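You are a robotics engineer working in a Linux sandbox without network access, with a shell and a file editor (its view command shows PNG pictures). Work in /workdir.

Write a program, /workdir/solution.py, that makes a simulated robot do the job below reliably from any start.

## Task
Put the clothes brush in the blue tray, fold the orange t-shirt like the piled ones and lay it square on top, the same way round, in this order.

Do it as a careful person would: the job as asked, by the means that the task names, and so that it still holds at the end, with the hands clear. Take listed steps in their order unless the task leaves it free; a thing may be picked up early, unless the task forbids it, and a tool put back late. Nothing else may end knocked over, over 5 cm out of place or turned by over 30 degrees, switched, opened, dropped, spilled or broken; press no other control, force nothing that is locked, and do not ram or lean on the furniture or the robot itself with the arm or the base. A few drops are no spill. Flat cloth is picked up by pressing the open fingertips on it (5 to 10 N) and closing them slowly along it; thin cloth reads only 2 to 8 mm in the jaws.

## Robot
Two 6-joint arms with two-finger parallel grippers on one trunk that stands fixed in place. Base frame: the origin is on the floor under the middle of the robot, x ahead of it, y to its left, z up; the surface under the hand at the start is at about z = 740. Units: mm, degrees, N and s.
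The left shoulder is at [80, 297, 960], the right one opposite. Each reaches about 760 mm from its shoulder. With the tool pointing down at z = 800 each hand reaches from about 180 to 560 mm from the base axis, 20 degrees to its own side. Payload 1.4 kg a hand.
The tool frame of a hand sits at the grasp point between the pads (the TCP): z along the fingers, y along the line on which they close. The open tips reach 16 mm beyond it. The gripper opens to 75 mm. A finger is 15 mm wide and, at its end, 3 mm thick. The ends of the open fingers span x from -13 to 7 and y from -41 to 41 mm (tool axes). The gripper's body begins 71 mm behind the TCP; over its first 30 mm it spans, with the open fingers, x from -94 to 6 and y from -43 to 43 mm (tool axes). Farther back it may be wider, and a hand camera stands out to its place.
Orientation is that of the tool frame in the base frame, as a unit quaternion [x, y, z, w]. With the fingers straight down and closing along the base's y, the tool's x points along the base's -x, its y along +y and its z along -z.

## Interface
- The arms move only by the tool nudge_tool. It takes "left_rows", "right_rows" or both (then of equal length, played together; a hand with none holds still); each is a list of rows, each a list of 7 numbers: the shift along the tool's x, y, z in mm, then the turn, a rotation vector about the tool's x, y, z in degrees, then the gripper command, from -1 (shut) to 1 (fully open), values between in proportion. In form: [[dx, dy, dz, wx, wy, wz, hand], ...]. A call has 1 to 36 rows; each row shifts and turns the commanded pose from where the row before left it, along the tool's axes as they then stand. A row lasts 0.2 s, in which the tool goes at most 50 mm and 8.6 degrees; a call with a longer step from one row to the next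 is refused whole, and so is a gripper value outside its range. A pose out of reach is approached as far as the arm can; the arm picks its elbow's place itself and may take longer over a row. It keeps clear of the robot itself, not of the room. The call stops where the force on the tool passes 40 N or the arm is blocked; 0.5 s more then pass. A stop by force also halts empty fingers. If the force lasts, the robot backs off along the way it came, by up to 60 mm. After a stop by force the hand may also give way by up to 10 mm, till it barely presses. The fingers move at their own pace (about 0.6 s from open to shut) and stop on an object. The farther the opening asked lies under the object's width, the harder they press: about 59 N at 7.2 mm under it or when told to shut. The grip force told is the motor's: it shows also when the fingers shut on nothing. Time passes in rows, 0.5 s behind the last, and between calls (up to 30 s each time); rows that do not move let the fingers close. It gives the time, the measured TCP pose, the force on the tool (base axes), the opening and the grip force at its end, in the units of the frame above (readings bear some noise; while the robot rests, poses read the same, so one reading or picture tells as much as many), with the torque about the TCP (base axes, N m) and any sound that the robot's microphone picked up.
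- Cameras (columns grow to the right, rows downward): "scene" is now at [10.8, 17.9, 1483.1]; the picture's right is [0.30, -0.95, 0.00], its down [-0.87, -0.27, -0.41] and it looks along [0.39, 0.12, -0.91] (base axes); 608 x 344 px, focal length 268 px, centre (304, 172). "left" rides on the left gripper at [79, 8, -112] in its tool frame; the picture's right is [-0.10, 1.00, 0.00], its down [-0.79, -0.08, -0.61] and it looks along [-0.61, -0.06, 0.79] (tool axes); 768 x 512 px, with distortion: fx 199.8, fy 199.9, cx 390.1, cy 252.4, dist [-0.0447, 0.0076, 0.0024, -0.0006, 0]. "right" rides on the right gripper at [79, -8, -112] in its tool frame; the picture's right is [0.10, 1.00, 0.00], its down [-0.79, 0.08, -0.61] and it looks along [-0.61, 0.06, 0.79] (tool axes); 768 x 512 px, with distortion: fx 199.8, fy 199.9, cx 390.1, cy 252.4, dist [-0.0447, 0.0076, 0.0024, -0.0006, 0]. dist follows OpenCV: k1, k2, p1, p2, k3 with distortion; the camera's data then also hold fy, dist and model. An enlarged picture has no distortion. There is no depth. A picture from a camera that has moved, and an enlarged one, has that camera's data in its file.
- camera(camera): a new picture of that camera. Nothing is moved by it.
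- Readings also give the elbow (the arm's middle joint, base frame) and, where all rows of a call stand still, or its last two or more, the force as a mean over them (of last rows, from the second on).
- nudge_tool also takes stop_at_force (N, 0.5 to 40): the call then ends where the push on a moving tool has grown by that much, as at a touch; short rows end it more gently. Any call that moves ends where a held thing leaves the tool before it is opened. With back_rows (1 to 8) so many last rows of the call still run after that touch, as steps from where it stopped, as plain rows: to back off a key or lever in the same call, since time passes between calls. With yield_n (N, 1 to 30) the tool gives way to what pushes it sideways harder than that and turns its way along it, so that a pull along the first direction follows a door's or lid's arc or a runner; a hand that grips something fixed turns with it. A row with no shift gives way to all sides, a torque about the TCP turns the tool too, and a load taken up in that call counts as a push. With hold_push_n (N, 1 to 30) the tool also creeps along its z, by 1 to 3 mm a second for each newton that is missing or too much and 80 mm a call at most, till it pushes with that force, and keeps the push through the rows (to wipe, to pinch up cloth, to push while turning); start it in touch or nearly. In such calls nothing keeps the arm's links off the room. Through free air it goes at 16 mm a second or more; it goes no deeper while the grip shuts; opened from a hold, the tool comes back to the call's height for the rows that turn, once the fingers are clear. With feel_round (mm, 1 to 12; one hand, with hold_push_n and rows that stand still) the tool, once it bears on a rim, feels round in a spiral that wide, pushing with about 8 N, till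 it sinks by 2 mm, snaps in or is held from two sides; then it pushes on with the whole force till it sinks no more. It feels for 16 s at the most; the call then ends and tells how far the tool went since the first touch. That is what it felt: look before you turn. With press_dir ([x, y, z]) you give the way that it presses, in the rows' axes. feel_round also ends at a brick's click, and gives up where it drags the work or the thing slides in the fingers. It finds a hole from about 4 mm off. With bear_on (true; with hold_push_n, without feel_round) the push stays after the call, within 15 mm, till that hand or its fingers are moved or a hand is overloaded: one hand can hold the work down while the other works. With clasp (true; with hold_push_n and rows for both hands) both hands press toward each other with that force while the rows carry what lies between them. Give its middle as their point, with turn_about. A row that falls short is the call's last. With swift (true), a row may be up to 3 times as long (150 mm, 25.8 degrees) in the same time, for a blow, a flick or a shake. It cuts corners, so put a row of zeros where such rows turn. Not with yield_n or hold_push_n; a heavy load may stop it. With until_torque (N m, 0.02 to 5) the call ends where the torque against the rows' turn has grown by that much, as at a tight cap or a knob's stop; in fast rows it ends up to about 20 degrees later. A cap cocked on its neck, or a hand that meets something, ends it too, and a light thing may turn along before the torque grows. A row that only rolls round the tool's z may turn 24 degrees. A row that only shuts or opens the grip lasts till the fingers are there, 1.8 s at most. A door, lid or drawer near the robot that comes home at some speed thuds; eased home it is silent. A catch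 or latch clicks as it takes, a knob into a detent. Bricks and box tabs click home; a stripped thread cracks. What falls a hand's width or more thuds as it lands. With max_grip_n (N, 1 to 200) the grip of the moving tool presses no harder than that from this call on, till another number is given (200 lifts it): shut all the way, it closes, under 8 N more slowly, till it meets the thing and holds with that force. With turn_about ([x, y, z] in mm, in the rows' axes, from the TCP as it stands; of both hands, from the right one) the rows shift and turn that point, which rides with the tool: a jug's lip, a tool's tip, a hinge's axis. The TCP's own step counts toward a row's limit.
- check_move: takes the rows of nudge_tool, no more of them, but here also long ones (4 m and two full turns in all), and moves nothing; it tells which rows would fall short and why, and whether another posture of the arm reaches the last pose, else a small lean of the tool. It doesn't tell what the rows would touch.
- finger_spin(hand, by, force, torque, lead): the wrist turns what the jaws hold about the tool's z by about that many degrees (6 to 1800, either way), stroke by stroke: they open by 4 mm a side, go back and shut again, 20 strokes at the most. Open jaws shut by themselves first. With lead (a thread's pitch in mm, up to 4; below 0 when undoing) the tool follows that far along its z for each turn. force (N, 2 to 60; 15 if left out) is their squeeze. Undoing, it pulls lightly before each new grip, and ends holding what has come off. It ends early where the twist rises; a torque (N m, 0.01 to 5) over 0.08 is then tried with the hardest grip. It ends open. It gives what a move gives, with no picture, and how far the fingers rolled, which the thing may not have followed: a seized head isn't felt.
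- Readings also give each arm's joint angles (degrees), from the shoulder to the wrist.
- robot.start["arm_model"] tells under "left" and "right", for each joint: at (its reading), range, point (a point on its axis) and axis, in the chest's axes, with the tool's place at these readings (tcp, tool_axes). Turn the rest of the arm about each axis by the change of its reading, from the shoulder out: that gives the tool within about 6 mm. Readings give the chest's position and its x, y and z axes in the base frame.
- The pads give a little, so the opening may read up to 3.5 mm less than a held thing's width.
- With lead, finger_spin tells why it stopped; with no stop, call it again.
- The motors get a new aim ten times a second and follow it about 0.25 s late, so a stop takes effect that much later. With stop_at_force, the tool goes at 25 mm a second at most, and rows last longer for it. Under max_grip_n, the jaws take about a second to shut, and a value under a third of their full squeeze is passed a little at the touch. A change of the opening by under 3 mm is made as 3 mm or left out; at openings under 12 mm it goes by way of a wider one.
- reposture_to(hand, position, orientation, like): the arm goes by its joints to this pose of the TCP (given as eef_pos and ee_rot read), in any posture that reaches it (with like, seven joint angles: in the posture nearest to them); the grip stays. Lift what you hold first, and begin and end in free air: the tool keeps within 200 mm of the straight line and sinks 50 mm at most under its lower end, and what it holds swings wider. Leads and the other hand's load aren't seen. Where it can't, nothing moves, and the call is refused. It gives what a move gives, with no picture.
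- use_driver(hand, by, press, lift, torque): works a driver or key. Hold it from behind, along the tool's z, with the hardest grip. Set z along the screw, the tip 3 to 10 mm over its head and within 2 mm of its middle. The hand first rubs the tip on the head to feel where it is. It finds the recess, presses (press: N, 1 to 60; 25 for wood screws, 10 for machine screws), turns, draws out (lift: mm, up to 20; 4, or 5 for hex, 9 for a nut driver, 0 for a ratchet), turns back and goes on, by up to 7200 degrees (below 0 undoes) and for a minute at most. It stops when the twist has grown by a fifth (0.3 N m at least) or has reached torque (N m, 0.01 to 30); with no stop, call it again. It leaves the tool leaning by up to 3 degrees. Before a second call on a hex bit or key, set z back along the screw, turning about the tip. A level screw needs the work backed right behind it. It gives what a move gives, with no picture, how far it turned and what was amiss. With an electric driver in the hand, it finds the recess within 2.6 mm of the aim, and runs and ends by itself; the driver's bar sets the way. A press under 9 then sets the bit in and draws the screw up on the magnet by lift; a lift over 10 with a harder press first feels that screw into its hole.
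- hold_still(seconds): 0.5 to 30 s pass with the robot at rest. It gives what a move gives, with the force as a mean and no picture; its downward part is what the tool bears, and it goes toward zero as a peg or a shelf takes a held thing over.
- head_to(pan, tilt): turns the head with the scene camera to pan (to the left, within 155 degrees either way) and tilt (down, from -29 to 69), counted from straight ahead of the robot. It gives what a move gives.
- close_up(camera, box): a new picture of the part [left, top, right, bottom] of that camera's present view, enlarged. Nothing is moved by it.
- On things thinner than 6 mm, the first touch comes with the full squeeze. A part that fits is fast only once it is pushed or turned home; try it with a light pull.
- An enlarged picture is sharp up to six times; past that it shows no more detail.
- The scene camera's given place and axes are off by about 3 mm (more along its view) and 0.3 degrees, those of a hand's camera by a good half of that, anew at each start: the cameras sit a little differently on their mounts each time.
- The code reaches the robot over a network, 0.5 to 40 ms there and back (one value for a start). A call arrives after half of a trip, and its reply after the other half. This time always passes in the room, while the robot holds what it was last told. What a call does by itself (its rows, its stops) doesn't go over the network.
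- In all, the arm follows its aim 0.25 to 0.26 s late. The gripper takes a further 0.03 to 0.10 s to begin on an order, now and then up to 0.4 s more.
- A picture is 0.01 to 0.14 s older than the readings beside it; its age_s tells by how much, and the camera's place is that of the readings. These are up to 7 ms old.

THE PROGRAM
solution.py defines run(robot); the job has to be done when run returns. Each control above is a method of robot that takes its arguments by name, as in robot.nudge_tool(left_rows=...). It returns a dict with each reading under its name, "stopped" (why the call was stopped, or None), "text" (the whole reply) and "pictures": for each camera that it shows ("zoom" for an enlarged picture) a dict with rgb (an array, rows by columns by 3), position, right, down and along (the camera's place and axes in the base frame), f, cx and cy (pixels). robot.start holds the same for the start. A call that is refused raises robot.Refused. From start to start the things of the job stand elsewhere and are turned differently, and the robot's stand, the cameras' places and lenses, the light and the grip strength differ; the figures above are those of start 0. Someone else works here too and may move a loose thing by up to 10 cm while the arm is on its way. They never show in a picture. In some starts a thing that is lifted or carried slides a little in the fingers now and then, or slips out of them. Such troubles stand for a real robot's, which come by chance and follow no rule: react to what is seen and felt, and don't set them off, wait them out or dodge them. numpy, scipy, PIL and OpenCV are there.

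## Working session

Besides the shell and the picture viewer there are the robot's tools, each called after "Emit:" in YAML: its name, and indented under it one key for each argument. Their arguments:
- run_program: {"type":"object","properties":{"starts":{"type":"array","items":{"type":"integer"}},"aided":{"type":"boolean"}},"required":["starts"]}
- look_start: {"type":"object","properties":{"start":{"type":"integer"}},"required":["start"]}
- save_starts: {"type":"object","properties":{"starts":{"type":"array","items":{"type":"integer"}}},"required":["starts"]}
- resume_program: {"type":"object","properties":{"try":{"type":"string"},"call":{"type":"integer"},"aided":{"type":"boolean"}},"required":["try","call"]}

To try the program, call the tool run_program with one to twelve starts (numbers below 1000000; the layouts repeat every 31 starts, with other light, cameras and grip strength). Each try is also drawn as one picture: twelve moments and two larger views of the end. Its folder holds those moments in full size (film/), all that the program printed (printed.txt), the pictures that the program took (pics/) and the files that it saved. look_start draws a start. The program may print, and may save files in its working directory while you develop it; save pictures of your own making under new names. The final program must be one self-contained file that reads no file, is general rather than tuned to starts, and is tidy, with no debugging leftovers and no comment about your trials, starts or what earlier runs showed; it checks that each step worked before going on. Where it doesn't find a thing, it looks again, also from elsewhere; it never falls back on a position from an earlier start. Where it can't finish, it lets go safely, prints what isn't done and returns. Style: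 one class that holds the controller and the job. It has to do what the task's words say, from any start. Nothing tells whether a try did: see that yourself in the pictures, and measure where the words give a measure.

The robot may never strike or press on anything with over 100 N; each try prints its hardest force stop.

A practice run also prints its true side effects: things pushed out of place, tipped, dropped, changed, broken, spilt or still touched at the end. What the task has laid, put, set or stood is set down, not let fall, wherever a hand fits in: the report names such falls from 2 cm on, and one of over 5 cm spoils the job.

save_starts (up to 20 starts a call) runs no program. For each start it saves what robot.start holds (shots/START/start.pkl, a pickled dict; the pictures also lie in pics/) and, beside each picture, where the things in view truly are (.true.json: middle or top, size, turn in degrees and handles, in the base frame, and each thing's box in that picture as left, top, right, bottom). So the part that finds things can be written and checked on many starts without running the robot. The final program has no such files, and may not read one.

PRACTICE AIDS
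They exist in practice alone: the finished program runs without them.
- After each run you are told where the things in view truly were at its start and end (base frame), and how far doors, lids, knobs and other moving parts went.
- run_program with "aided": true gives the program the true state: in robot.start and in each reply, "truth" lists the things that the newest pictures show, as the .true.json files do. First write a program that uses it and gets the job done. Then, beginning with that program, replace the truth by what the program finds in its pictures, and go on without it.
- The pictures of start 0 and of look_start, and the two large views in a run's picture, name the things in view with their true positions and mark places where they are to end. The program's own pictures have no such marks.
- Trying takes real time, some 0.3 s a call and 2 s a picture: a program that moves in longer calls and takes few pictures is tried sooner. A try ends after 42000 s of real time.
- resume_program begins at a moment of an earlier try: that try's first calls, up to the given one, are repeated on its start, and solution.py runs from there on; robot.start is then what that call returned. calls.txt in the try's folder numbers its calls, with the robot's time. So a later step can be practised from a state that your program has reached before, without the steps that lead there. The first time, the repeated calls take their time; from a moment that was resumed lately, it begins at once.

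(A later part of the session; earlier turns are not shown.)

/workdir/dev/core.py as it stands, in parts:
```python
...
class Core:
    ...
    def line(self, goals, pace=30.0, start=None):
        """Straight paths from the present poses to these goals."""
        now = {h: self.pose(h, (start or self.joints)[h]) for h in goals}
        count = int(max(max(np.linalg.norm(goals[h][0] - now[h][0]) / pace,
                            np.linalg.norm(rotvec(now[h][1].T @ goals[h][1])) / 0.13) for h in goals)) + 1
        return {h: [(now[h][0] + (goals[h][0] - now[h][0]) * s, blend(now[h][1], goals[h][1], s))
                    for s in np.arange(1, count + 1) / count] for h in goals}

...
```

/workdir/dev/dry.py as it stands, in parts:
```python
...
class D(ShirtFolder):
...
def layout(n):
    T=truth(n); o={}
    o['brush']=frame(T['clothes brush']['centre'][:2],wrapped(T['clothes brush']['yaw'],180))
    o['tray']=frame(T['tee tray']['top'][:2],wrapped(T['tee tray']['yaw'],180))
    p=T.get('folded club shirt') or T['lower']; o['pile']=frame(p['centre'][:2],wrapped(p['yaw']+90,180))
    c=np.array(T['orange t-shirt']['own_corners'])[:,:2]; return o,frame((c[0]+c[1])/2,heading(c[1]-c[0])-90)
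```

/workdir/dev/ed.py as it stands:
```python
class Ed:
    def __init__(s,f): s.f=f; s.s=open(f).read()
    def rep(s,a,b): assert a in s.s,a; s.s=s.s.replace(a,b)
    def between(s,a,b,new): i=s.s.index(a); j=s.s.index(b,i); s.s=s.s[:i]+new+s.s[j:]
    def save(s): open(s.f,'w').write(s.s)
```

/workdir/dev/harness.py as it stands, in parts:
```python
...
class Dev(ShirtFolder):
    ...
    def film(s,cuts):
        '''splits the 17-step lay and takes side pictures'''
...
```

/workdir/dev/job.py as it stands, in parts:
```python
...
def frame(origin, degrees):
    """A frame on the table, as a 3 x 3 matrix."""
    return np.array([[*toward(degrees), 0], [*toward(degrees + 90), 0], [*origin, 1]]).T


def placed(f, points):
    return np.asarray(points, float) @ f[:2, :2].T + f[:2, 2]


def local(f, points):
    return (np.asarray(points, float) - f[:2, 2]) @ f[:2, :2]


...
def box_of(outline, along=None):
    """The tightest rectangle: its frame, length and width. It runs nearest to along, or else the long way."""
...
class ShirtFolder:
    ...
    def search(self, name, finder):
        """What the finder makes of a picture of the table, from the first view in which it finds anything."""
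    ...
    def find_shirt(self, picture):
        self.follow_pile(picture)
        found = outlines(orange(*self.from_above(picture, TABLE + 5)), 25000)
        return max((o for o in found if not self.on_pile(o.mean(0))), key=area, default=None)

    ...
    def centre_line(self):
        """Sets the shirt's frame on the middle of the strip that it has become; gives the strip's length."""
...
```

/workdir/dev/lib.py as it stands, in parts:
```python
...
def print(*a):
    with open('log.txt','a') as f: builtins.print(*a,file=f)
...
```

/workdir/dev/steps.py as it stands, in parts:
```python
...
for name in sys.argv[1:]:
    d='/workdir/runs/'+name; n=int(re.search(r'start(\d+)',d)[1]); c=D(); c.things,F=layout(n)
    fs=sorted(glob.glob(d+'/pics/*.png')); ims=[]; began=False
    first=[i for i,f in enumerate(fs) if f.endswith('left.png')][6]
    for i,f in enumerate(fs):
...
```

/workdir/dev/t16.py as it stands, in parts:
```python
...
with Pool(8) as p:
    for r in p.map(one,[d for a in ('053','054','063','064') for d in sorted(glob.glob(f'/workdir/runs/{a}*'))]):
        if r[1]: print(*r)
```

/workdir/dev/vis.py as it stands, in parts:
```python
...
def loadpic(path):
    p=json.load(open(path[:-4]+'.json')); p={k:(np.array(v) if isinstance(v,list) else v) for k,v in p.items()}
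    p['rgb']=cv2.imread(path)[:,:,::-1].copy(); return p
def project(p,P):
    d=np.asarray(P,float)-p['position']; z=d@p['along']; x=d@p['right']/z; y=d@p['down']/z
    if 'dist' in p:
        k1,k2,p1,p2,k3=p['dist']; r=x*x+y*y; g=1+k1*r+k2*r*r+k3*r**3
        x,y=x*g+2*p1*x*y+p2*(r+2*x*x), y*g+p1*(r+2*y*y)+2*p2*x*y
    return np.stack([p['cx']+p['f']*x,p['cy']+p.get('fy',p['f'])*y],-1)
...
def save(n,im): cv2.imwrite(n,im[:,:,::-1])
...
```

View /workdir/dev/t.png

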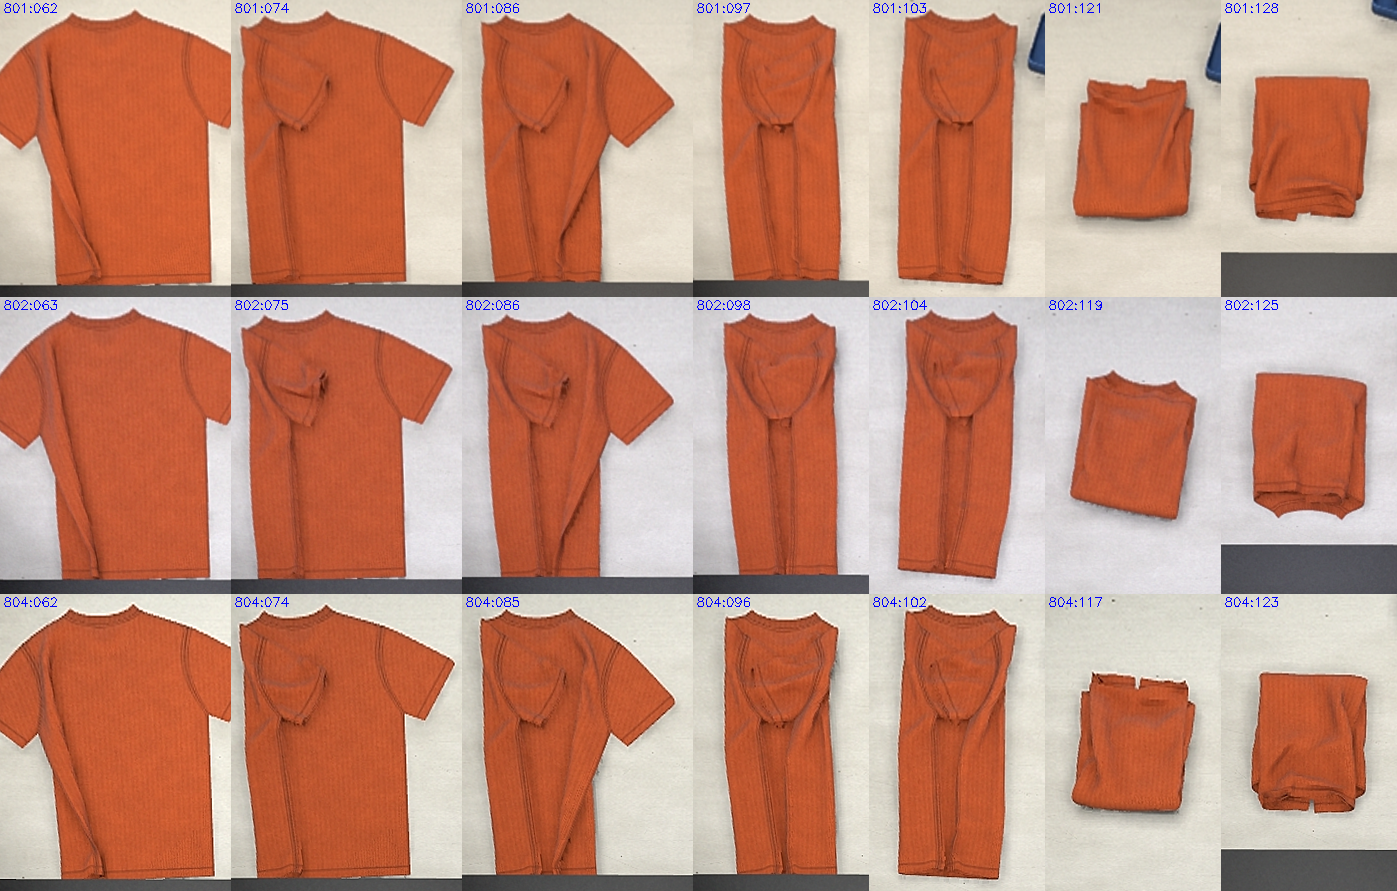

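```bash
cd /workdir/dev; cat > hf2.py <<'E'
# hf2.py RUN... : the package after the half fold, in the frame of the strip (line = where the hem was aimed)
from dry import *
import vis,glob,sys,re,os
from multiprocessing import Pool
def one(d):
    n=int(re.search(r'start(\d+)',d)[1]); c=D(); c.things,F=layout(n)
    fs=sorted(glob.glob(d+'/pics/*.png')); prev=None
    first=[i for i,f in enumerate(fs) if f.endswith('left.png')][6]
    for i,f in enumerate(fs):
        if i<first or 'zoom' not in f or (i+1<len(fs) and 'zoom' not in fs[i+1]): continue
        p=vis.loadpic(f); o=c.find_shirt(p)
        if o is None: return
        if np.ptp(o[:,0])<330 and prev is not None: break
        prev=o
    c.outline=prev; b,L,_=box_of(prev,0); c.shirt=b@frame([-L/2,0],0); L=c.centre_line(); end=L-0.52*245-22
    V,U=np.meshgrid(np.arange(135,-135,-1.),np.arange(400,75,-1.))
    px=vis.project(p,np.concatenate([placed(c.shirt,np.stack([U,V],-1)),U[...,None]*0+750],-1)).astype(np.float32)-.5
    im=cv2.remap(p['rgb'],px[...,0],px[...,1],cv2.INTER_LINEAR); w=np.percentile(im.reshape(-1,3),93,axis=0); im=np.clip(im*(225/w),0,255).astype(np.uint8)
    y=int(400-end); cv2.line(im,(0,y),(15,y),(0,0,255),2); cv2.line(im,(255,y),(270,y),(0,0,255),2)
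    u,v=local(c.shirt,o).T; im=cv2.resize(im,None,fx=.56,fy=.56,interpolation=cv2.INTER_AREA)
    fold=np.median([u[np.abs(v-s)<3].min() for s in range(-60,61,10)])
    cv2.putText(im,f'{n} {fold:.0f} {u.max()-fold:.0f}',(3,178),0,.42,(0,0,255),1)
    return im,(n,L,fold,u.max()-end)
with Pool(8) as p: R=[r for r in p.map(one,[d for a in sys.argv[1:] for d in sorted(glob.glob(f'/workdir/runs/{a}*'))]) if r]
ims=[r[0] for r in R]; ims+=[ims[0]*0]*(-len(ims)%12)
vis.save('t.png',np.vstack([np.hstack(ims[i:i+12]) for i in range(0,len(ims),12)]))
A=np.array([r[1] for r in R]); print(A[:,1:].mean(0).round(1),A[:,1:].std(0).round(1))
E
python hf2.py 053 054 063 064 065
```

```text
multiprocessing.pool.RemoteTraceback: 
"""
Traceback (most recent call last):
  File "/workdir/dev/hf2.py", line 8, in one
    first=[i for i,f in enumerate(fs) if f.endswith('left.png')][6]
          ~~~~~~~~~~~~~~~~~~~~~~~~~~~~~~~~~~~~~~~~~~~~~~~~~~~~~~^^^
IndexError: list index out of range
"""

The above exception was the direct cause of the following exception:

Traceback (most recent call last):
  File "/workdir/dev/hf2.py", line 24, in <module>
    with Pool(8) as p: R=[r for r in p.map(one,[d for a in sys.argv[1:] for d in sorted(glob.glob(f'/workdir/runs/{a}*'))]) if r]
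                                     ~~~~~^^^^^^^^^^^^^^^^^^^^^^^^^^^^^^^^^^^^^^^^^^^^^^^^^^^^^^^^^^^^^^^^^^^^^^^^^^^^^^^^^
IndexError: list index out of range
```

View /workdir/dev/t.png

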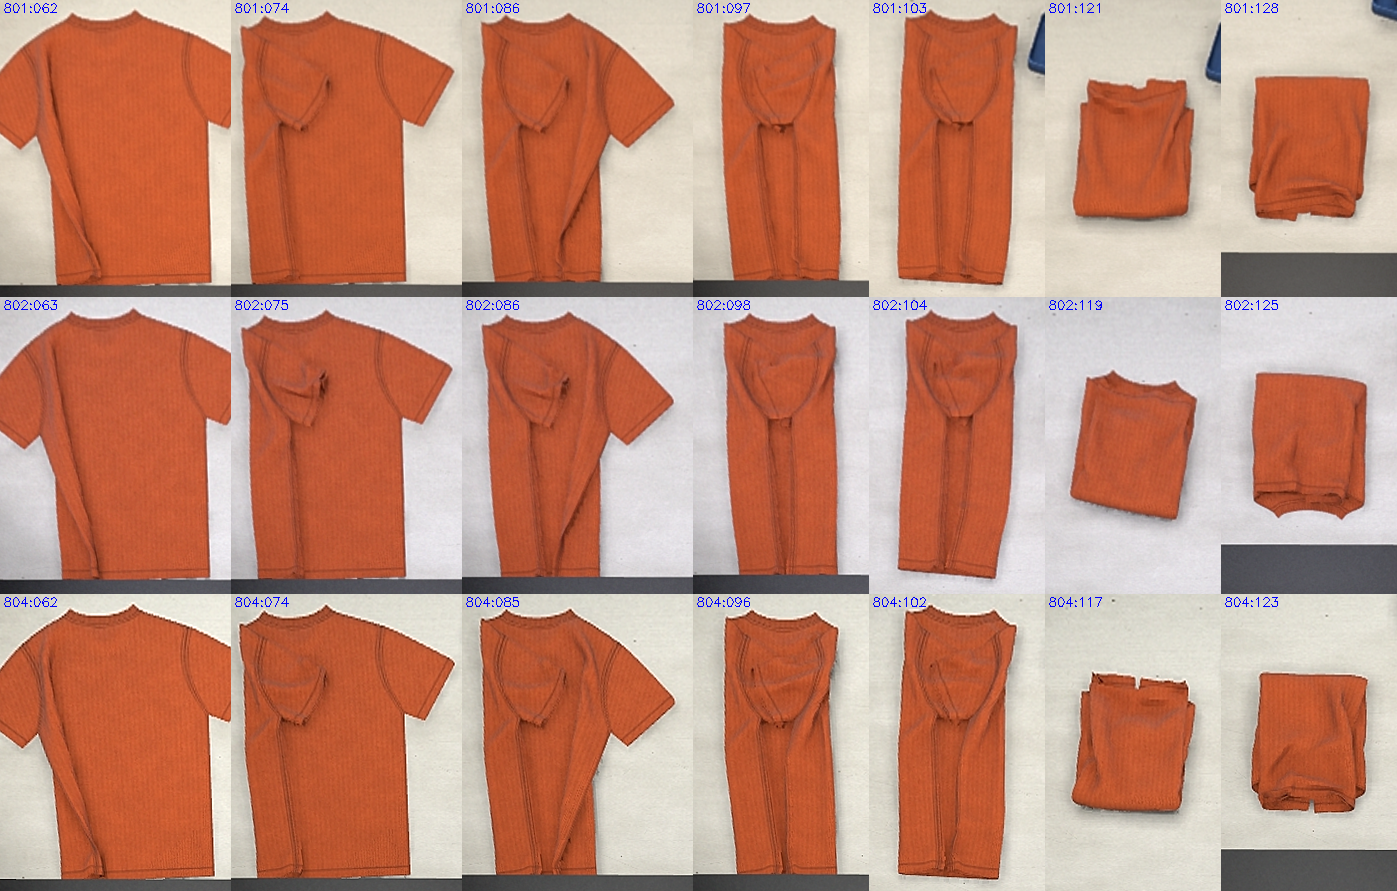

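```bash
cd /workdir/dev; sed -i "s/^    first=\[i for/    if d.endswith('064_start789'): return\n    first=[i for/" hf2.py; python hf2.py 053 054 063 064 065 && echo ok
```

```text
[479.8 133.3  45.1] [4.7 3.9 5.2]
ok
```

View /workdir/dev/t.png

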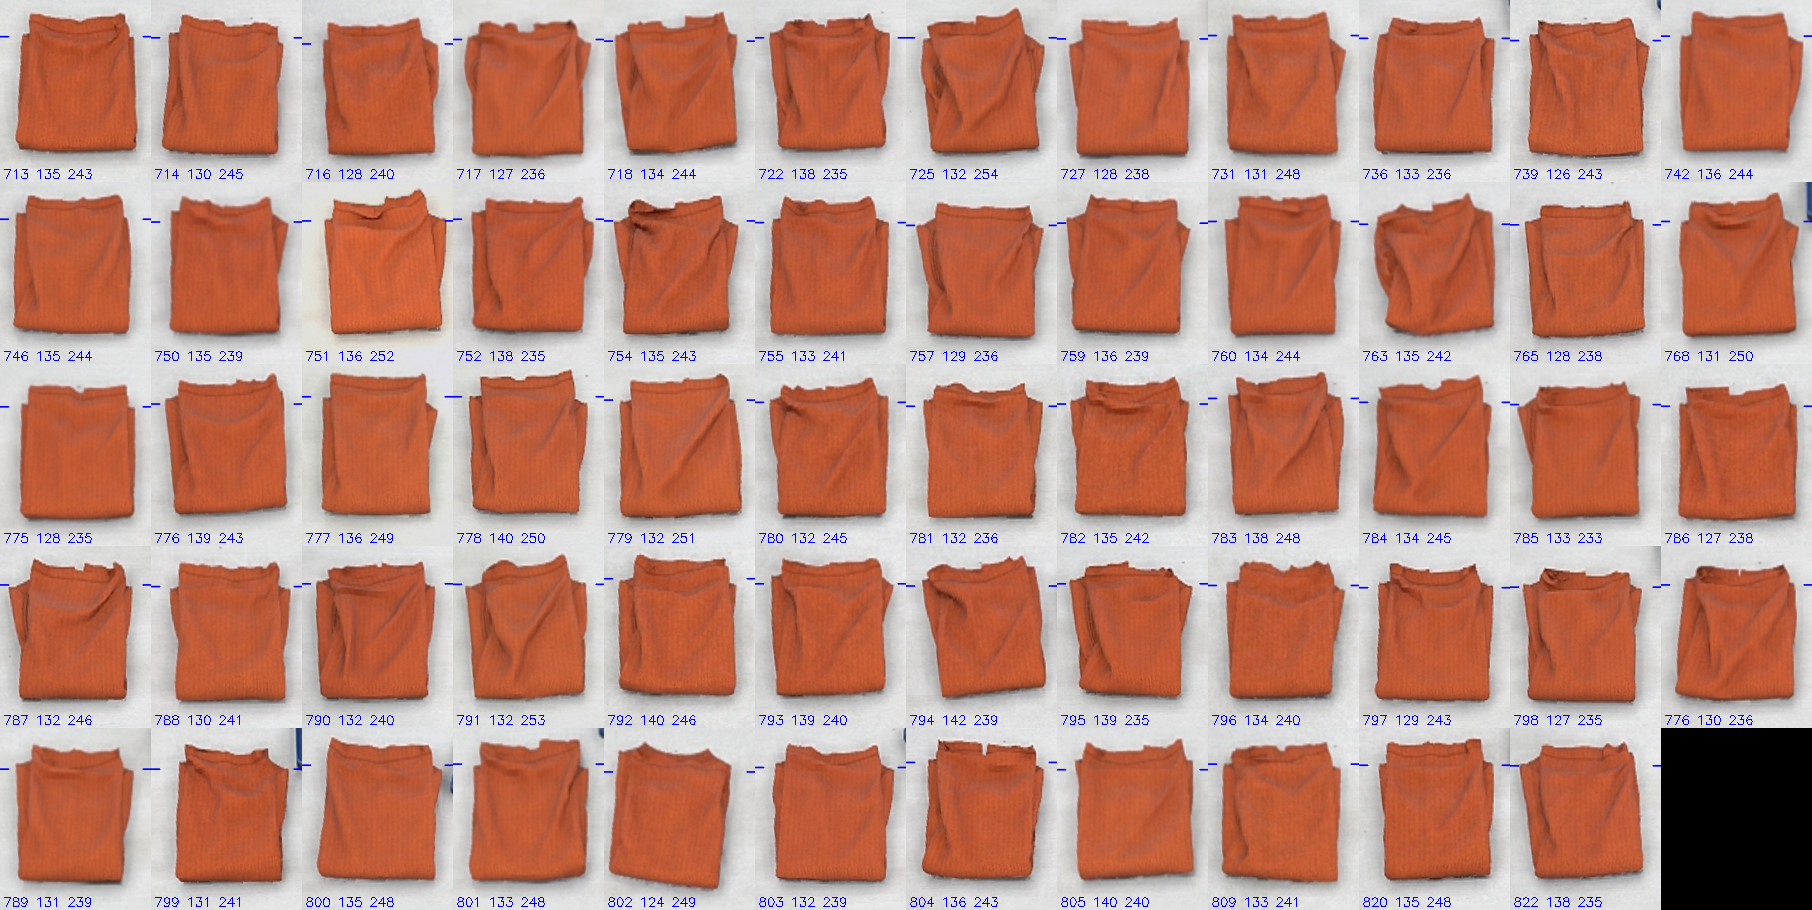

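```bash
cd /workdir/dev; ls ../runs/065_start802/film; sed -n 72,112p ../runs/065_start802/calls.txt | tr '\n' ';'; echo; sed -n 72,112p ../runs/065_start804/calls.txt | tr '\n' ';'; cat full.py; python - <<'E'
from PIL import Image
W=Image.new('RGB',(1860,400))
for i,n in enumerate((801,802,804)):
    im=Image.open(f'/workdir/runs/065_start{n}/film.png'); W.paste(im.crop((660,600,1280,1000)),(620*i,0))
W.save('t.png')
E
```

```text
00_0s.png
01_12s.png
02_31s.png
03_51s.png
04_69s.png
05_87s.png
06_98s.png
07_121s.png
08_147s.png
09_177s.png
10_218s.png
11_254s.png
72 123.9 s nudge_tool;73 131.0 s nudge_tool;74 134.2 s nudge_tool;75 136.6 s nudge_tool;76 138.9 s nudge_tool;77 139.0 s close_up;78 146.7 s nudge_tool;79 151.7 s nudge_tool;80 156.9 s nudge_tool;81 156.9 s close_up;82 163.5 s nudge_tool;83 163.5 s close_up;84 163.7 s camera;85 163.7 s camera;86 166.1 s nudge_tool;87 173.2 s nudge_tool;88 177.1 s nudge_tool;89 181.3 s nudge_tool;90 182.3 s nudge_tool;91 185.5 s nudge_tool;92 190.7 s nudge_tool;93 190.7 s close_up;94 195.5 s nudge_tool;95 203.3 s nudge_tool;96 206.1 s nudge_tool;97 211.1 s nudge_tool;98 211.1 s close_up;99 211.3 s close_up;100 217.7 s nudge_tool;101 217.7 s close_up;102 217.9 s camera;103 217.9 s camera;104 220.5 s nudge_tool;105 228.9 s nudge_tool;106 235.2 s nudge_tool;107 239.3 s nudge_tool;108 246.8 s nudge_tool;109 248.9 s nudge_tool;110 253.9 s nudge_tool;111 253.9 s close_up;112 254.2 s close_up;
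72 123.7 s nudge_tool;73 126.6 s nudge_tool;74 130.0 s nudge_tool;75 132.3 s nudge_tool;76 134.8 s nudge_tool;77 134.8 s close_up;78 141.2 s nudge_tool;79 145.7 s nudge_tool;80 150.7 s nudge_tool;81 150.7 s close_up;82 157.1 s nudge_tool;83 157.1 s close_up;84 157.2 s camera;85 157.2 s camera;86 159.5 s nudge_tool;87 176.3 s nudge_tool;88 180.1 s nudge_tool;89 184.3 s nudge_tool;90 185.2 s nudge_tool;91 188.0 s nudge_tool;92 193.2 s nudge_tool;93 193.2 s close_up;94 197.8 s nudge_tool;95 205.5 s nudge_tool;96 208.6 s nudge_tool;97 213.8 s nudge_tool;98 213.8 s close_up;99 214.0 s close_up;100 220.1 s nudge_tool;101 220.2 s close_up;102 220.3 s camera;103 220.3 s camera;104 222.9 s nudge_tool;105 230.5 s nudge_tool;106 237.1 s nudge_tool;107 241.1 s nudge_tool;108 243.5 s nudge_tool;109 245.7 s nudge_tool;110 251.7 s nudge_tool;111 251.7 s close_up;112 251.9 s close_up;import sys; sys.path.insert(0,'/workdir/dev')
from harness import *
def run(robot):
    c=Dev(robot); c.run(); c.pile_picture(park=True)
```

View /workdir/dev/t.png

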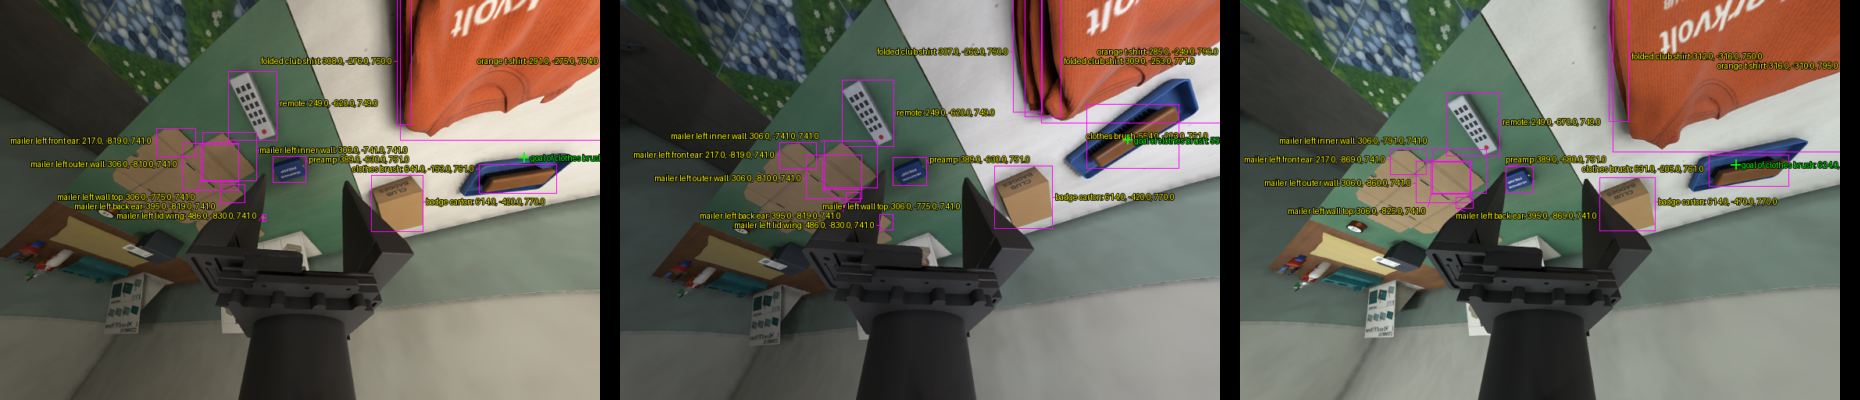

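```bash
cd /workdir/dev; cat harness.py; cat lg.sh; cat multi.sh; cat e3.py; cat ../runs/065_start802/pics/104_zoom.json | head -c 600
```

```text
import os,sys,time,pickle,builtins,re,traceback,glob
import job,vis
from job import *
def log(*a):
    with open('log.txt','a') as f: builtins.print(*a,file=f)
def startno(): return int(re.search(r'start(\d+)',os.getcwd())[1])
KEEP=('aim','joints','astray','gap','shirt','outline','front','things','cuffs','rest','arms','models')
class Rob:
    """counts and logs the calls"""
    def __init__(s,r,n=0): s.r=r; s.start=r.start; s.Refused=r.Refused; s.n=n; s.c=None; s.t0=time.time()
    def __getattr__(s,name):
        f=getattr(s.r,name)
        def g(**k):
            s.n+=1; r=f(**k)
            if name in('nudge_tool','reposture_to'):
                fr=[x.name for x in traceback.extract_stack()[:-1] if x.name not in('play','g','attempt','<lambda>')]
                o=f"{s.n} [{r['clock']:.1f}/{time.time()-s.t0:.0f}] {fr[-1]} {'REPOSTURE ' if name[0]=='r' else ''}{r['stopped'] or ''}"
                for h in HANDS:
                    if h+'_rows' in k or k.get('hand')==h:
                        p,R=s.c.pose(h,np.radians(np.array(r[h+'_joint angles'])[JOINTS]))
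                        o+=f" | {h[0]} {np.round(p).astype(int)} z{np.round(R[:,2],2)} F{np.round(r[h+'_contact_force']).astype(int)} w{r[h+'_grip_width']}"
                log(o)
                for l in r['text'].split('\n'):
                    kk=l.split(':')[0]
                    if not any(x in kk for x in ('clock','_eef','_ee_rot','_force','_torque','_grip','_joint','_elbow','joints allow','chest','head pan','_mean','truth','stops so far')): log('      !',l)
            return r
        return g
class Dev(ShirtFolder):
    def __init__(s,robot,resume=None):
        """resume: (try, name of a saved mark)"""
        saved=pickle.load(open(f'/workdir/runs/{resume[0]}/mark_{resume[1]}.pkl','rb')) if resume else None
        R=Rob(robot,saved['n'] if saved else 0)
        if saved: R.start=saved['start']
        ShirtFolder.__init__(s,R); R.c=s; s.k=0; s.nudge=None
        if saved:
            for k in KEEP:
                if k in saved: setattr(s,k,saved[k])
            s.state=saved['state']; s.view=saved['view']; s.scene=saved['scene']
    def mark(s,name):
        strip=lambda d:{k:v for k,v in d.items() if k not in('pictures','truth')}
        d={k:getattr(s,k) for k in KEEP if hasattr(s,k)}; d.update(n=s.robot.n,start=strip(s.robot.start),state=strip(s.state),view=s.view,scene=s.scene)
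        pickle.dump(d,open(f'mark_{name}.pkl','wb')); log('MARK',name,s.robot.n)
    def photograph(s,view=VIEWS[0],*a):
        p=ShirtFolder.photograph(s,view,*a); s.last=p
        fr=[x.name for x in traceback.extract_stack()[:-1] if x.name not in('search','attempt','<lambda>','photograph','follow_shirt')]
        s.k+=1; tag=fr[-1]
        if tag in('moved',): vis.save(f'c{s.k:02d}_{fr[-2]}.png',p['rgb'])
        elif tag in('collar_drag',): vis.save(f'x{s.k:02d}_{tag}.png',p['rgb'])
        elif tag=='inspect_pile': s.draw_pile(p,'print')
        else: vis.save(f'x{s.k:02d}_{tag}.png',vis.topdown(p,170,800,-560,560,z=745,s=1.0))
        return p
    def attempt(s,action,*a):
        try: action(*a)
        except Setback as e: log('SETBACK',action.__name__,e); s.let_go()
    def find_things(s,p,names):
        f=ShirtFolder.find_things(s,p,names)
        log('things',f and {k:(s.things[k][:2,2].round().tolist(),float(round(bearing(s.things[k]),1)),np.round(box_of(f[k])[1:]).tolist()) for k in f}); return f
    def follow_shirt(s,motion=np.eye(3)):
        ShirtFolder.follow_shirt(s,motion); us=[15,70,130,190,250,310,370,420,455]
        log('shirt',s.shirt[:2,2].round(),round(bearing(s.shirt),1),'L',[int(s.edge(1,u-2,u+2)) for u in us],'R',[int(s.edge(-1,u-2,u+2)) for u in us])
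    def search(s,name,finder):
        f=ShirtFolder.search(s,name,finder)
        if name=='t-shirt' and area(f)<75000:
            b=box_of(f); log('package',b[0][:2,2].round(),round(bearing(b[0]),1),np.round(b[1:]),'fill',round(area(f)/b[1]/b[2],3))
        return f
    def inspect_pile(s,z):
        o,f=ShirtFolder.inspect_pile(s,z); l=local(s.things['pile'],o); h=np.array(FOLDED_SIZE)/2
        log('stack print',f is not None and (local(s.things['pile'],f[:2,2]).round().tolist(),float(round(bearing(f)-bearing(s.things['pile']),1))),'far,left',(l.max(0)-h).round(),'near,right',(-l.min(0)-h).round()); return o,f
    def measure_package(s,e):
        ShirtFolder.measure_package(s,e); log('packframe',s.shirt[:2,2].round(),round(bearing(s.shirt),1),np.ptp(local(s.shirt,s.outline),axis=0).round())
    def measure_shirt(s):
        ShirtFolder.measure_shirt(s); log('flat',s.shirt[:2,2].round(),round(bearing(s.shirt),1))
    def sight_error(s,hand,spot,**k):
        orig=s.from_above; got=[]
        s.from_above=lambda *a:(got.append(orig(*a)),got[-1])[1]
        r=ShirtFolder.sight_error(s,hand,spot,**k); del s.from_above
        im=np.clip(got[0].transpose(1,2,0)*200,0,255).astype(np.uint8)[::-1,::-1]; im=cv2.resize(im,None,fx=2,fy=2); w=im.shape[0]//2
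        for o,col in ((0*r,(0,0,255)),(r,(0,255,0))):
            K=w-2*(s.outline+o-np.round(spot)); cv2.polylines(im,[K[:,::-1].astype(np.int32)],True,col,1)
        cv2.circle(im,(w,w),3,(255,255,0)); vis.save(f'h{s.k:02d}_{hand}.png',im); log('sight',hand,np.round(spot),r.round()); return r
    def fit_arm(s,h,S):
        a,sh=ShirtFolder.fit_arm(s,h,S); log('cal',h,round(sh,2),[len(x[2]) for x in S],np.degrees(a['offset']).round(1).tolist(),(a['tcp']-s.models[h]['tcp']).round().tolist()); pickle.dump((S,s.outline),open(f'sight_{h}.pkl','wb')); return a,sh
    def fold_shirt(s): s.mark('flat'); ShirtFolder.fold_shirt(s)
    def fold_in_half(s): s.mark('strip'); ShirtFolder.fold_in_half(s)
    def turn_round(s): s.mark('half'); ShirtFolder.turn_round(s); s.mark('turned')
    def pile_picture(s,name='pile',park=True):
        park and s.park(); c=s.things['pile'][:2,2]
        px=s.project(s.scene,[[c[0]+x,c[1]+y,TABLE+30] for x in(-170,190) for y in(-180,180)]); size=s.scene['rgb'].shape[1::-1]
        p=s.robot.close_up(camera='scene',box=np.r_[np.clip(px.min(0),0,size),np.clip(px.max(0),0,size)].tolist())['pictures']['zoom']
        s.draw_pile(p,name)
    def draw_pile(s,p,name):
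        c=s.things['pile'][:2,2]; x0,x1,y0,y1=int(c[0])-160,int(c[0])+170,int(c[1])-160,int(c[1])+160
        im=vis.topdown(p,x0,x1,y0,y1,z=795,s=1.5,grid=False).copy()
        K=placed(s.things['pile'],np.array([[1,1],[1,-1],[-1,-1],[-1,1]])/2*FOLDED_SIZE)
        cv2.polylines(im,[np.c_[(y1-K[:,1])*1.5,(x1-K[:,0])*1.5].astype(np.int32)],True,(0,255,0),1)
        s.k+=1; vis.save(f'x{s.k:02d}_{name}.png',im)
    def top_view(s):
        c=s.things['pile'][:2,2]
        q=s.reach({'right':(np.array([c[0]+40,c[1],930.]),facing(0,-15))}); s.play(s.transit(q),75.)
        p=s.robot.camera(camera='right')['pictures']['right']
        x0,x1,y0,y1=int(c[0])-160,int(c[0])+170,int(c[1])-160,int(c[1])+160
        v=s.from_above(p,783,(x0,x1),(y0,y1)); m=cv2.morphologyEx(orange(*v).astype(np.uint8),cv2.MORPH_OPEN,np.ones((3,3),np.uint8))
        cs=[k for k in cv2.findContours(m,cv2.RETR_EXTERNAL,cv2.CHAIN_APPROX_NONE)[0] if cv2.contourArea(k)>300]
        X,Y=np.meshgrid(np.arange(x0,x1,2/3),np.arange(y0,y1,2/3),indexing='ij'); px=s.project(p,np.stack([X,Y,X*0+783],-1)).astype(np.float32)-0.5
        im=np.ascontiguousarray(cv2.remap(p['rgb'],px[...,0],px[...,1],cv2.INTER_CUBIC)[::-1,::-1])
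        if cs:
            o=np.vstack(cs)[:,0,::-1]+np.array([x0,y0],float); f=s.things['pile']; l=local(f,o); f=f@frame((l.min(0)+l.max(0))/2,0)
            b=box_of(o,0); log('TOP size',np.ptp(l,axis=0).round(),'box',np.round(b[1:]),'angle',round(bearing(b[0])-bearing(f),1),'cam',np.round(p['position']-[*c,0]))
            K=placed(f,np.array([[1,1],[1,-1],[-1,-1],[-1,1]])/2*FOLDED_SIZE)
            cv2.polylines(im,[np.c_[(y1-K[:,1])*1.5,(x1-K[:,0])*1.5].astype(np.int32)],True,(0,255,0),1)
        s.k+=1; vis.save(f'x{s.k:02d}_top.png',im); s.park()
    def peek(s,name):
        s.snap(name,((150,750),(-620,200)) if name!='hang' else ((150,750),(-300,400)))
    def film(s,cuts):
        '''splits the 17-step lay and takes side pictures'''
        play=s.play
        def shot():
            s.k+=1; p=s.robot.camera(camera='left')['pictures']['left']; P=s.things['pile']
            U,Z=np.meshgrid(np.arange(240,-130,-1.),np.arange(1060,740,-1.))
            px=s.project(p,np.concatenate([placed(P,np.stack([U,U*0+85],-1)),Z[...,None]],-1)).astype(np.float32)-.5
            im=cv2.remap(p['rgb'],px[...,0],px[...,1],cv2.INTER_LINEAR); cv2.rectangle(im,(240-122,1060-781),(240+122,319),(0,255,0))
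            vis.save(f'x{s.k:02d}_side.png',im); s.snap('back',((200,700),(P[1,2]-230,P[1,2]+170)))
        def p(steps,gaps=None):
            if len(steps)==17 and gaps is None and traceback.extract_stack()[-2].name=='lay_on_pile':
                for a,b in zip([0]+cuts,cuts+[17]): play(steps[a:b]); b<17 and shot()
            else: play(steps,gaps)
        s.play=p
    def bye(s):
        s.park(); s.robot.head_to(pan=80,tilt=-20)
    def snap(s,name,box=((150,800),(-560,400))):
        px=s.project(s.scene,[[x,y,TABLE] for x in box[0] for y in box[1]]); size=s.scene['rgb'].shape[1::-1]
        p=s.robot.close_up(camera='scene',box=np.r_[np.clip(px.min(0),0,size),np.clip(px.max(0),0,size)].tolist())['pictures']['zoom']
        s.k+=1; vis.save(f'x{s.k:02d}_{name}.png',p['rgb'])
    def see(s): s.outline=s.search('t-shirt',s.find_shirt)
def variant(first): return int(os.path.basename(os.getcwd())[:3])-first
# lg.sh RUN : short logs
for d in /workdir/runs/$1_*; do echo "== $(basename $d) $(cat $d/printed.txt | head -3)"; grep -E "^(${2:-shirt|sight|package|packframe|SETBACK|TOP|stack| +!})" $d/log.txt | sed -e 's/\. / /g; s/\.\]/]/g; s/  */ /g; s/, /,/g' | cut -c1-130; done
#!/bin/bash
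# montage of the newest run batch: pattern cols width
cd /workdir; n=$(ls runs | tail -1 | cut -c1-3); rm -f dev/tmp/*
for d in runs/${n}_*; do s=${d##*start}; for f in $d/${1:-x*}.png; do [ -f $f ] && cp $f dev/tmp/x$(printf %04d ${s%%_*})_$(basename $f); done; done
python3 dev/mont.py dev/tmp ${2:-5} ${3:-360}; date
from ed import Ed
e=Ed('job.py')
e.between('LOOKOUTS = {','\nTIP =','''LOOKOUTS = {"left": ((310, 400, 900), (540, 380, 900), (560, 40, 900), (420, -250, 980), (300, 40, 900)),
            "right": ((330, -330, 900), (520, -330, 1000), (520, -60, 900), (400, 100, 900), (300, -100, 900))}
''')
e.rep("[0.3, 0.6, 0.4, 0.3, 0.2, 0.2]","[0.3, 0.9, 0.3, 0.3, 0.2, 0.2]")
e.rep('''        steps = [("put the brush in the tray", self.stow_brush), ("fold the t-shirt", self.fold_shirt),
                 ("lay the t-shirt on the pile", self.stack_shirt)]
        try:
''','''        steps = [("put the brush in the tray", self.stow_brush), ("fold the t-shirt", self.fold_shirt),
                 ("lay the t-shirt on the pile", self.stack_shirt)]
        try:
            self.search("tray or pile", lambda p: self.find_things(p, ("tray", "pile")))
            for hand in HANDS:
                self.attempt(self.calibrate, hand)
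''')
e.rep('''    def stow_brush(self):''','''    def calibrate(self, hand):
        """Lets the hand look at the flat shirt from several places, and amends its arm's model by what it sees."""
        for _ in range(2):
            self.outline, sightings = self.search("t-shirt", self.find_shirt), []
            for place in np.array(LOOKOUTS[hand], float):
                out = heading(place[:2] - self.shoulder(hand))
                yaw = out + np.clip(wrapped(heading(self.outline.mean(0) - place[:2]) - out), -80, 80)
                joints = self.reach({hand: (place, lean(toward(out), self.tilt_for(hand, place[:2])) @ facing(yaw))})
                self.play(self.transit(joints) + [joints] * 2)
                sightings.append(self.sighting(hand))
            arm, share = self.fit_arm(hand, sightings)
            if share > 0.75:
                self.arms[hand] = arm
                return

    def stow_brush(self):''')
e.rep("0.5 * size[0] * size[1])","0.2 * size[0] * size[1])")
e.rep('''        self.play(self.transit(from_table[-1]), 75.0)
        if self.moved(seen["brush"], brown, TABLE + 23):
            raise Setback("the brush has been moved")
        self.play(from_table[-2::-1] + [grasp] * 2)
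''','''        self.play(self.transit(from_table[-1]) + from_table[-2:-3:-1] * 2, 75.0)
        if self.moved(seen["brush"], brown, TABLE + 23):
            raise Setback("the brush has been moved")
        self.play(from_table[-3::-1] + [grasp] * 2)
        if self.read_tip("right")[2] > TABLE + 22:
            raise Setback("a finger has landed on the brush")
''')
e.rep("from_table[-2:-3:-1] * 2","[from_table[-2]] * 2")
e.rep("(8, 16, 26, 40, 60, 85)","(8, 16, 24, 34, 48, 75)")
e.rep('''    def holds(self, hand):
        return self.state[hand + "_grip_width"] > 0.7''','''    def holds(self, hand, thickness=0.7):
        return self.state[hand + "_grip_width"] > thickness''')
e.rep("def pinch(self, goals, gap=30.0, force=7.0, z=TABLE + 1):","def pinch(self, goals, gap=30.0, force=7.0, z=TABLE + 1, thickness=0.7):")
e.rep('''The hands first touch lightly, and their own cameras correct the place. A hand that misses tries again,
        a little farther in. Gives for each hand its tool axes and its correction.''','''The hands first touch lightly, and their own cameras correct the place. A hand that gets less than this
        thickness tries again, a little farther in. Gives for each hand its tool axes and its correction.''')
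e.rep("for h, q in down.items() if self.holds(h)})","for h, q in down.items() if self.holds(h, thickness)})")
e.rep("47.0, 8.0, TABLE + 5)","47.0, 8.0, TABLE + 5, 3.4)")
e.save()
e=Ed('harness.py')
e.rep("'rest','arms')","'rest','arms','models')")
e.rep("p=np.array(r[h+'_eef_pos']); R=Rotation.from_quat(r[h+'_ee_rot']).as_matrix()\n                        o+=f\" | {h[0]} {np.round(p+R@TIP).astype(int)} z{np.round(R[:,2],2)} F","p,R=s.c.pose(h,np.radians(np.array(r[h+'_joint angles'])[JOINTS]))\n                        o+=f\" | {h[0]} {np.round(p).astype(int)} z{np.round(R[:,2],2)} F")
e.rep("ShirtFolder.__init__(s,R); s.k=0;","ShirtFolder.__init__(s,R); R.c=s; s.k=0;")
e.rep("    def fold_shirt(s):","""    def fit_arm(s,h,S):
        a,sh=ShirtFolder.fit_arm(s,h,S); log('cal',h,round(sh,2),[len(x[2]) for x in S],np.degrees(a['offset']).round(1).tolist(),(a['tcp']-s.models[h]['tcp']).round().tolist()); pickle.dump((S,s.outline),open(f'sight_{h}.pkl','wb')); return a,sh
    def fold_shirt(s):""")
e.save()
{"position": [20.7, -0.0, 1489.7], "right": [0.0008, -1.0, 0.0], "down": [-0.8653, -0.0007, -0.5012], "along": [0.5012, 0.0004, -0.8653], "f": 372.1, "cx": 306.3, "cy": 170.9, "age_s": 0.052}
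```

```bash
cd /workdir; cp dev/full.py solution.py
```

```text
(no output)
```

Emit:
run_program:
  starts: [801,802,804]

```text
start 801: the program ran to its end; ended at 252 s after 113 calls; force stops 0; side effects: none; picture: runs/066_start801/film.png
truly, at the start (base frame, mm): clothes brush middle [337.0, -71.0, 757.0], turned 160.0 degrees; tee tray top [642.0, -153.0, 744.0], turned -107.0 degrees; orange t-shirt middle [454.0, 240.0, 742.0], its own corners (two of the hem, then the upper outer ends) [[204.0, 45.0, 742.0], [185.0, 409.0, 743.0], [567.0, 521.0, 743.0], [595.0, -27.0, 743.0]], the middle of its top edge [678.0, 252.0, 742.0], 100% lying open; folded club shirt middle [310.0, -267.0, 771.0], turned -91.0 degrees; folded club shirt middle [308.0, -276.0, 750.0], turned -94.0 degrees; paper tape roll middle [224.0, 560.0, 752.0], turned -90.0 degrees; blue tray middle [642.0, -153.0, 751.0], turned -107.0 degrees
truly, at the end (base frame, mm): clothes brush middle [642.0, -152.0, 761.0], turned 78.0 degrees; tee tray top [642.0, -153.0, 744.0], turned -107.0 degrees; orange t-shirt middle [296.0, -270.0, 793.0], its own corners (two of the hem, then the upper outer ends) [[415.0, -206.0, 786.0], [423.0, -344.0, 786.0], [328.0, -218.0, 795.0], [345.0, -313.0, 792.0]], the middle of its top edge [419.0, -275.0, 784.0], 28% lying open; paper tape roll middle [224.0, 560.0, 752.0], turned -90.0 degrees; remote middle [249.0, -620.0, 749.0], turned -10.0 degrees; preamp middle [389.0, -630.0, 751.0], turned -98.0 degrees; mailer left inner wall middle [306.0, -741.0, 741.0], turned to 0.0 degrees (shut 90.0, open 0.0); mailer left wall top middle [306.0, -775.0, 741.0], turned to 0.0 degrees (shut 90.0, open 0.0); folded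 club shirt middle [310.0, -267.0, 771.0], turned -91.0 degrees; folded club shirt middle [308.0, -276.0, 750.0], turned -94.0 degrees; mailer left outer wall middle [306.0, -810.0, 741.0], turned to -0.0 degrees (shut 90.0, open 0.0); mailer left back ear middle [395.0, -819.0, 741.0], turned to 0.0 degrees (shut 90.0, open 0.0); mailer left front ear middle [217.0, -819.0, 741.0], turned to -0.0 degrees (shut 90.0, open 0.0); badge carton middle [614.0, -420.0, 770.0], turned -90.0 degrees; mailer left lid wing middle [486.0, -830.0, 741.0], turned to 0.0 degrees (shut 90.0, open 0.0)
truly, parts that move: mailer left inner wall turns from 90 (shut) to 0 (open) degrees: 0 at the start, 0 to 0 on the way, 0 at the end; mailer left wall top turns from 90 (shut) to 0 (open) degrees: 0 at the start, 0 to 0 on the way, 0 at the end; mailer left outer wall turns from 90 (shut) to 0 (open) degrees: -0 at the start, -0 to -0 on the way, -0 at the end; mailer left back ear turns from 90 (shut) to 0 (open) degrees: 0 at the start, 0 to 0 on the way, 0 at the end; mailer left lid wing turns from 90 (shut) to 0 (open) degrees: 0 at the start, 0 to 0 on the way, 0 at the end; mailer left front ear turns from 90 (shut) to 0 (open) degrees: -0 at the start, -0 to -0 on the way, -0 at the end

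start 802: the program ran to its end; ended at 263 s after 113 calls; force stops 0; side effects: none; picture: runs/066_start802/film.png
truly, at the start (base frame, mm): clothes brush middle [264.0, -2.0, 757.0], turned -3.0 degrees; tee tray top [558.0, -204.0, 744.0], turned -64.0 degrees; orange t-shirt middle [454.0, 240.0, 742.0], its own corners (two of the hem, then the upper outer ends) [[204.0, 45.0, 742.0], [185.0, 409.0, 743.0], [567.0, 521.0, 743.0], [595.0, -27.0, 743.0]], the middle of its top edge [678.0, 252.0, 742.0], 100% lying open; folded club shirt middle [310.0, -253.0, 771.0], turned -90.0 degrees; folded club shirt middle [307.0, -262.0, 750.0], turned -93.0 degrees; blue tray middle [558.0, -204.0, 751.0], turned -64.0 degrees; paper tape roll middle [224.0, 560.0, 752.0], turned -90.0 degrees
truly, at the end (base frame, mm): clothes brush middle [555.0, -202.0, 761.0], turned -65.0 degrees; tee tray top [558.0, -204.0, 744.0], turned -64.0 degrees; orange t-shirt middle [300.0, -251.0, 797.0], its own corners (two of the hem, then the upper outer ends) [[415.0, -192.0, 786.0], [409.0, -301.0, 789.0], [362.0, -217.0, 798.0], [347.0, -300.0, 812.0]], the middle of its top edge [426.0, -255.0, 783.0], 26% lying open; paper tape roll middle [224.0, 560.0, 752.0], turned -90.0 degrees; remote middle [249.0, -620.0, 749.0], turned -10.0 degrees; preamp middle [389.0, -630.0, 751.0], turned -98.0 degrees; mailer left inner wall middle [306.0, -741.0, 741.0], turned to 0.0 degrees (shut 90.0, open 0.0); mailer left wall top middle [306.0, -775.0, 741.0], turned to 0.0 degrees (shut 90.0, open 0.0); folded club shirt middle [309.0, -253.0, 771.0], turned -90.0 degrees; folded club shirt middle [307.0, -262.0, 750.0], turned -93.0 degrees; mailer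 left outer wall middle [306.0, -810.0, 741.0], turned to -0.0 degrees (shut 90.0, open 0.0); mailer left back ear middle [395.0, -819.0, 741.0], turned to 0.0 degrees (shut 90.0, open 0.0); mailer left front ear middle [217.0, -819.0, 741.0], turned to -0.0 degrees (shut 90.0, open 0.0); badge carton middle [614.0, -420.0, 770.0], turned -90.0 degrees; mailer left lid wing middle [486.0, -830.0, 741.0], turned to 0.0 degrees (shut 90.0, open 0.0)
truly, parts that move: mailer left inner wall turns from 90 (shut) to 0 (open) degrees: 0 at the start, 0 to 0 on the way, 0 at the end; mailer left wall top turns from 90 (shut) to 0 (open) degrees: 0 at the start, 0 to 0 on the way, 0 at the end; mailer left outer wall turns from 90 (shut) to 0 (open) degrees: -0 at the start, -0 to -0 on the way, -0 at the end; mailer left back ear turns from 90 (shut) to 0 (open) degrees: 0 at the start, 0 to 0 on the way, 0 at the end; mailer left front ear turns from 90 (shut) to 0 (open) degrees: -0 at the start, -0 to -0 on the way, -0 at the end; mailer left lid wing turns from 90 (shut) to 0 (open) degrees: 0 at the start, 0 to 0 on the way, 0 at the end

start 804: the program ran to its end; ended at 264 s after 113 calls; force stops 0; side effects: none; picture: runs/066_start804/film.png
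truly, at the start (base frame, mm): clothes brush middle [300.0, -107.0, 757.0], turned -39.0 degrees; tee tray top [624.0, -210.0, 744.0], turned -104.0 degrees; orange t-shirt middle [454.0, 190.0, 742.0], its own corners (two of the hem, then the upper outer ends) [[204.0, -5.0, 742.0], [185.0, 359.0, 743.0], [567.0, 471.0, 743.0], [595.0, -77.0, 743.0]], the middle of its top edge [678.0, 202.0, 742.0], 100% lying open; folded club shirt middle [314.0, -306.0, 771.0], turned -91.0 degrees; folded club shirt middle [312.0, -316.0, 750.0], turned -93.0 degrees; blue tray middle [624.0, -210.0, 751.0], turned -104.0 degrees; paper tape roll middle [224.0, 510.0, 752.0], turned -90.0 degrees
truly, at the end (base frame, mm): clothes brush middle [628.0, -206.0, 761.0], turned -105.0 degrees; tee tray top [624.0, -210.0, 744.0], turned -104.0 degrees; orange t-shirt middle [300.0, -313.0, 795.0], its own corners (two of the hem, then the upper outer ends) [[424.0, -284.0, 790.0], [409.0, -371.0, 787.0], [339.0, -268.0, 798.0], [343.0, -361.0, 801.0]], the middle of its top edge [420.0, -318.0, 790.0], 27% lying open; paper tape roll middle [224.0, 510.0, 752.0], turned -90.0 degrees; remote middle [249.0, -670.0, 749.0], turned -10.0 degrees; preamp middle [389.0, -680.0, 751.0], turned -98.0 degrees; folded club shirt middle [314.0, -306.0, 771.0], turned -91.0 degrees; folded club shirt middle [312.0, -316.0, 750.0], turned -93.0 degrees; mailer left inner wall middle [306.0, -791.0, 741.0], turned to 0.0 degrees (shut 90.0, open 0.0); mailer left wall top middle [306.0, -825.0, 741.0], turned to 0.0 degrees (shut 90.0, open 0.0); badge carton middle [614.0, -470.0, 770.0], turned -90.0 degrees; mailer left outer wall middle [306.0, -860.0, 741.0], turned to -0.0 degrees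 (shut 90.0, open 0.0); mailer left front ear middle [217.0, -869.0, 741.0], turned to -0.0 degrees (shut 90.0, open 0.0); mailer left back ear middle [395.0, -869.0, 741.0], turned to 0.0 degrees (shut 90.0, open 0.0)
truly, parts that move: mailer left inner wall turns from 90 (shut) to 0 (open) degrees: 0 at the start, 0 to 0 on the way, 0 at the end; mailer left wall top turns from 90 (shut) to 0 (open) degrees: 0 at the start, 0 to 0 on the way, 0 at the end; mailer left outer wall turns from 90 (shut) to 0 (open) degrees: -0 at the start, -0 to -0 on the way, -0 at the end; mailer left front ear turns from 90 (shut) to 0 (open) degrees: -0 at the start, -0 to -0 on the way, -0 at the end; mailer left back ear turns from 90 (shut) to 0 (open) degrees: 0 at the start, 0 to 0 on the way, 0 at the end; mailer left lid wing turns from 90 (shut) to 0 (open) degrees: 0 at the start, 0 to 0 on the way, 0 at the end; room door lever turns from 0 (shut) to 40 (open) degrees: -0 at the start, -0 to -0 on the way, -0 at the end
```

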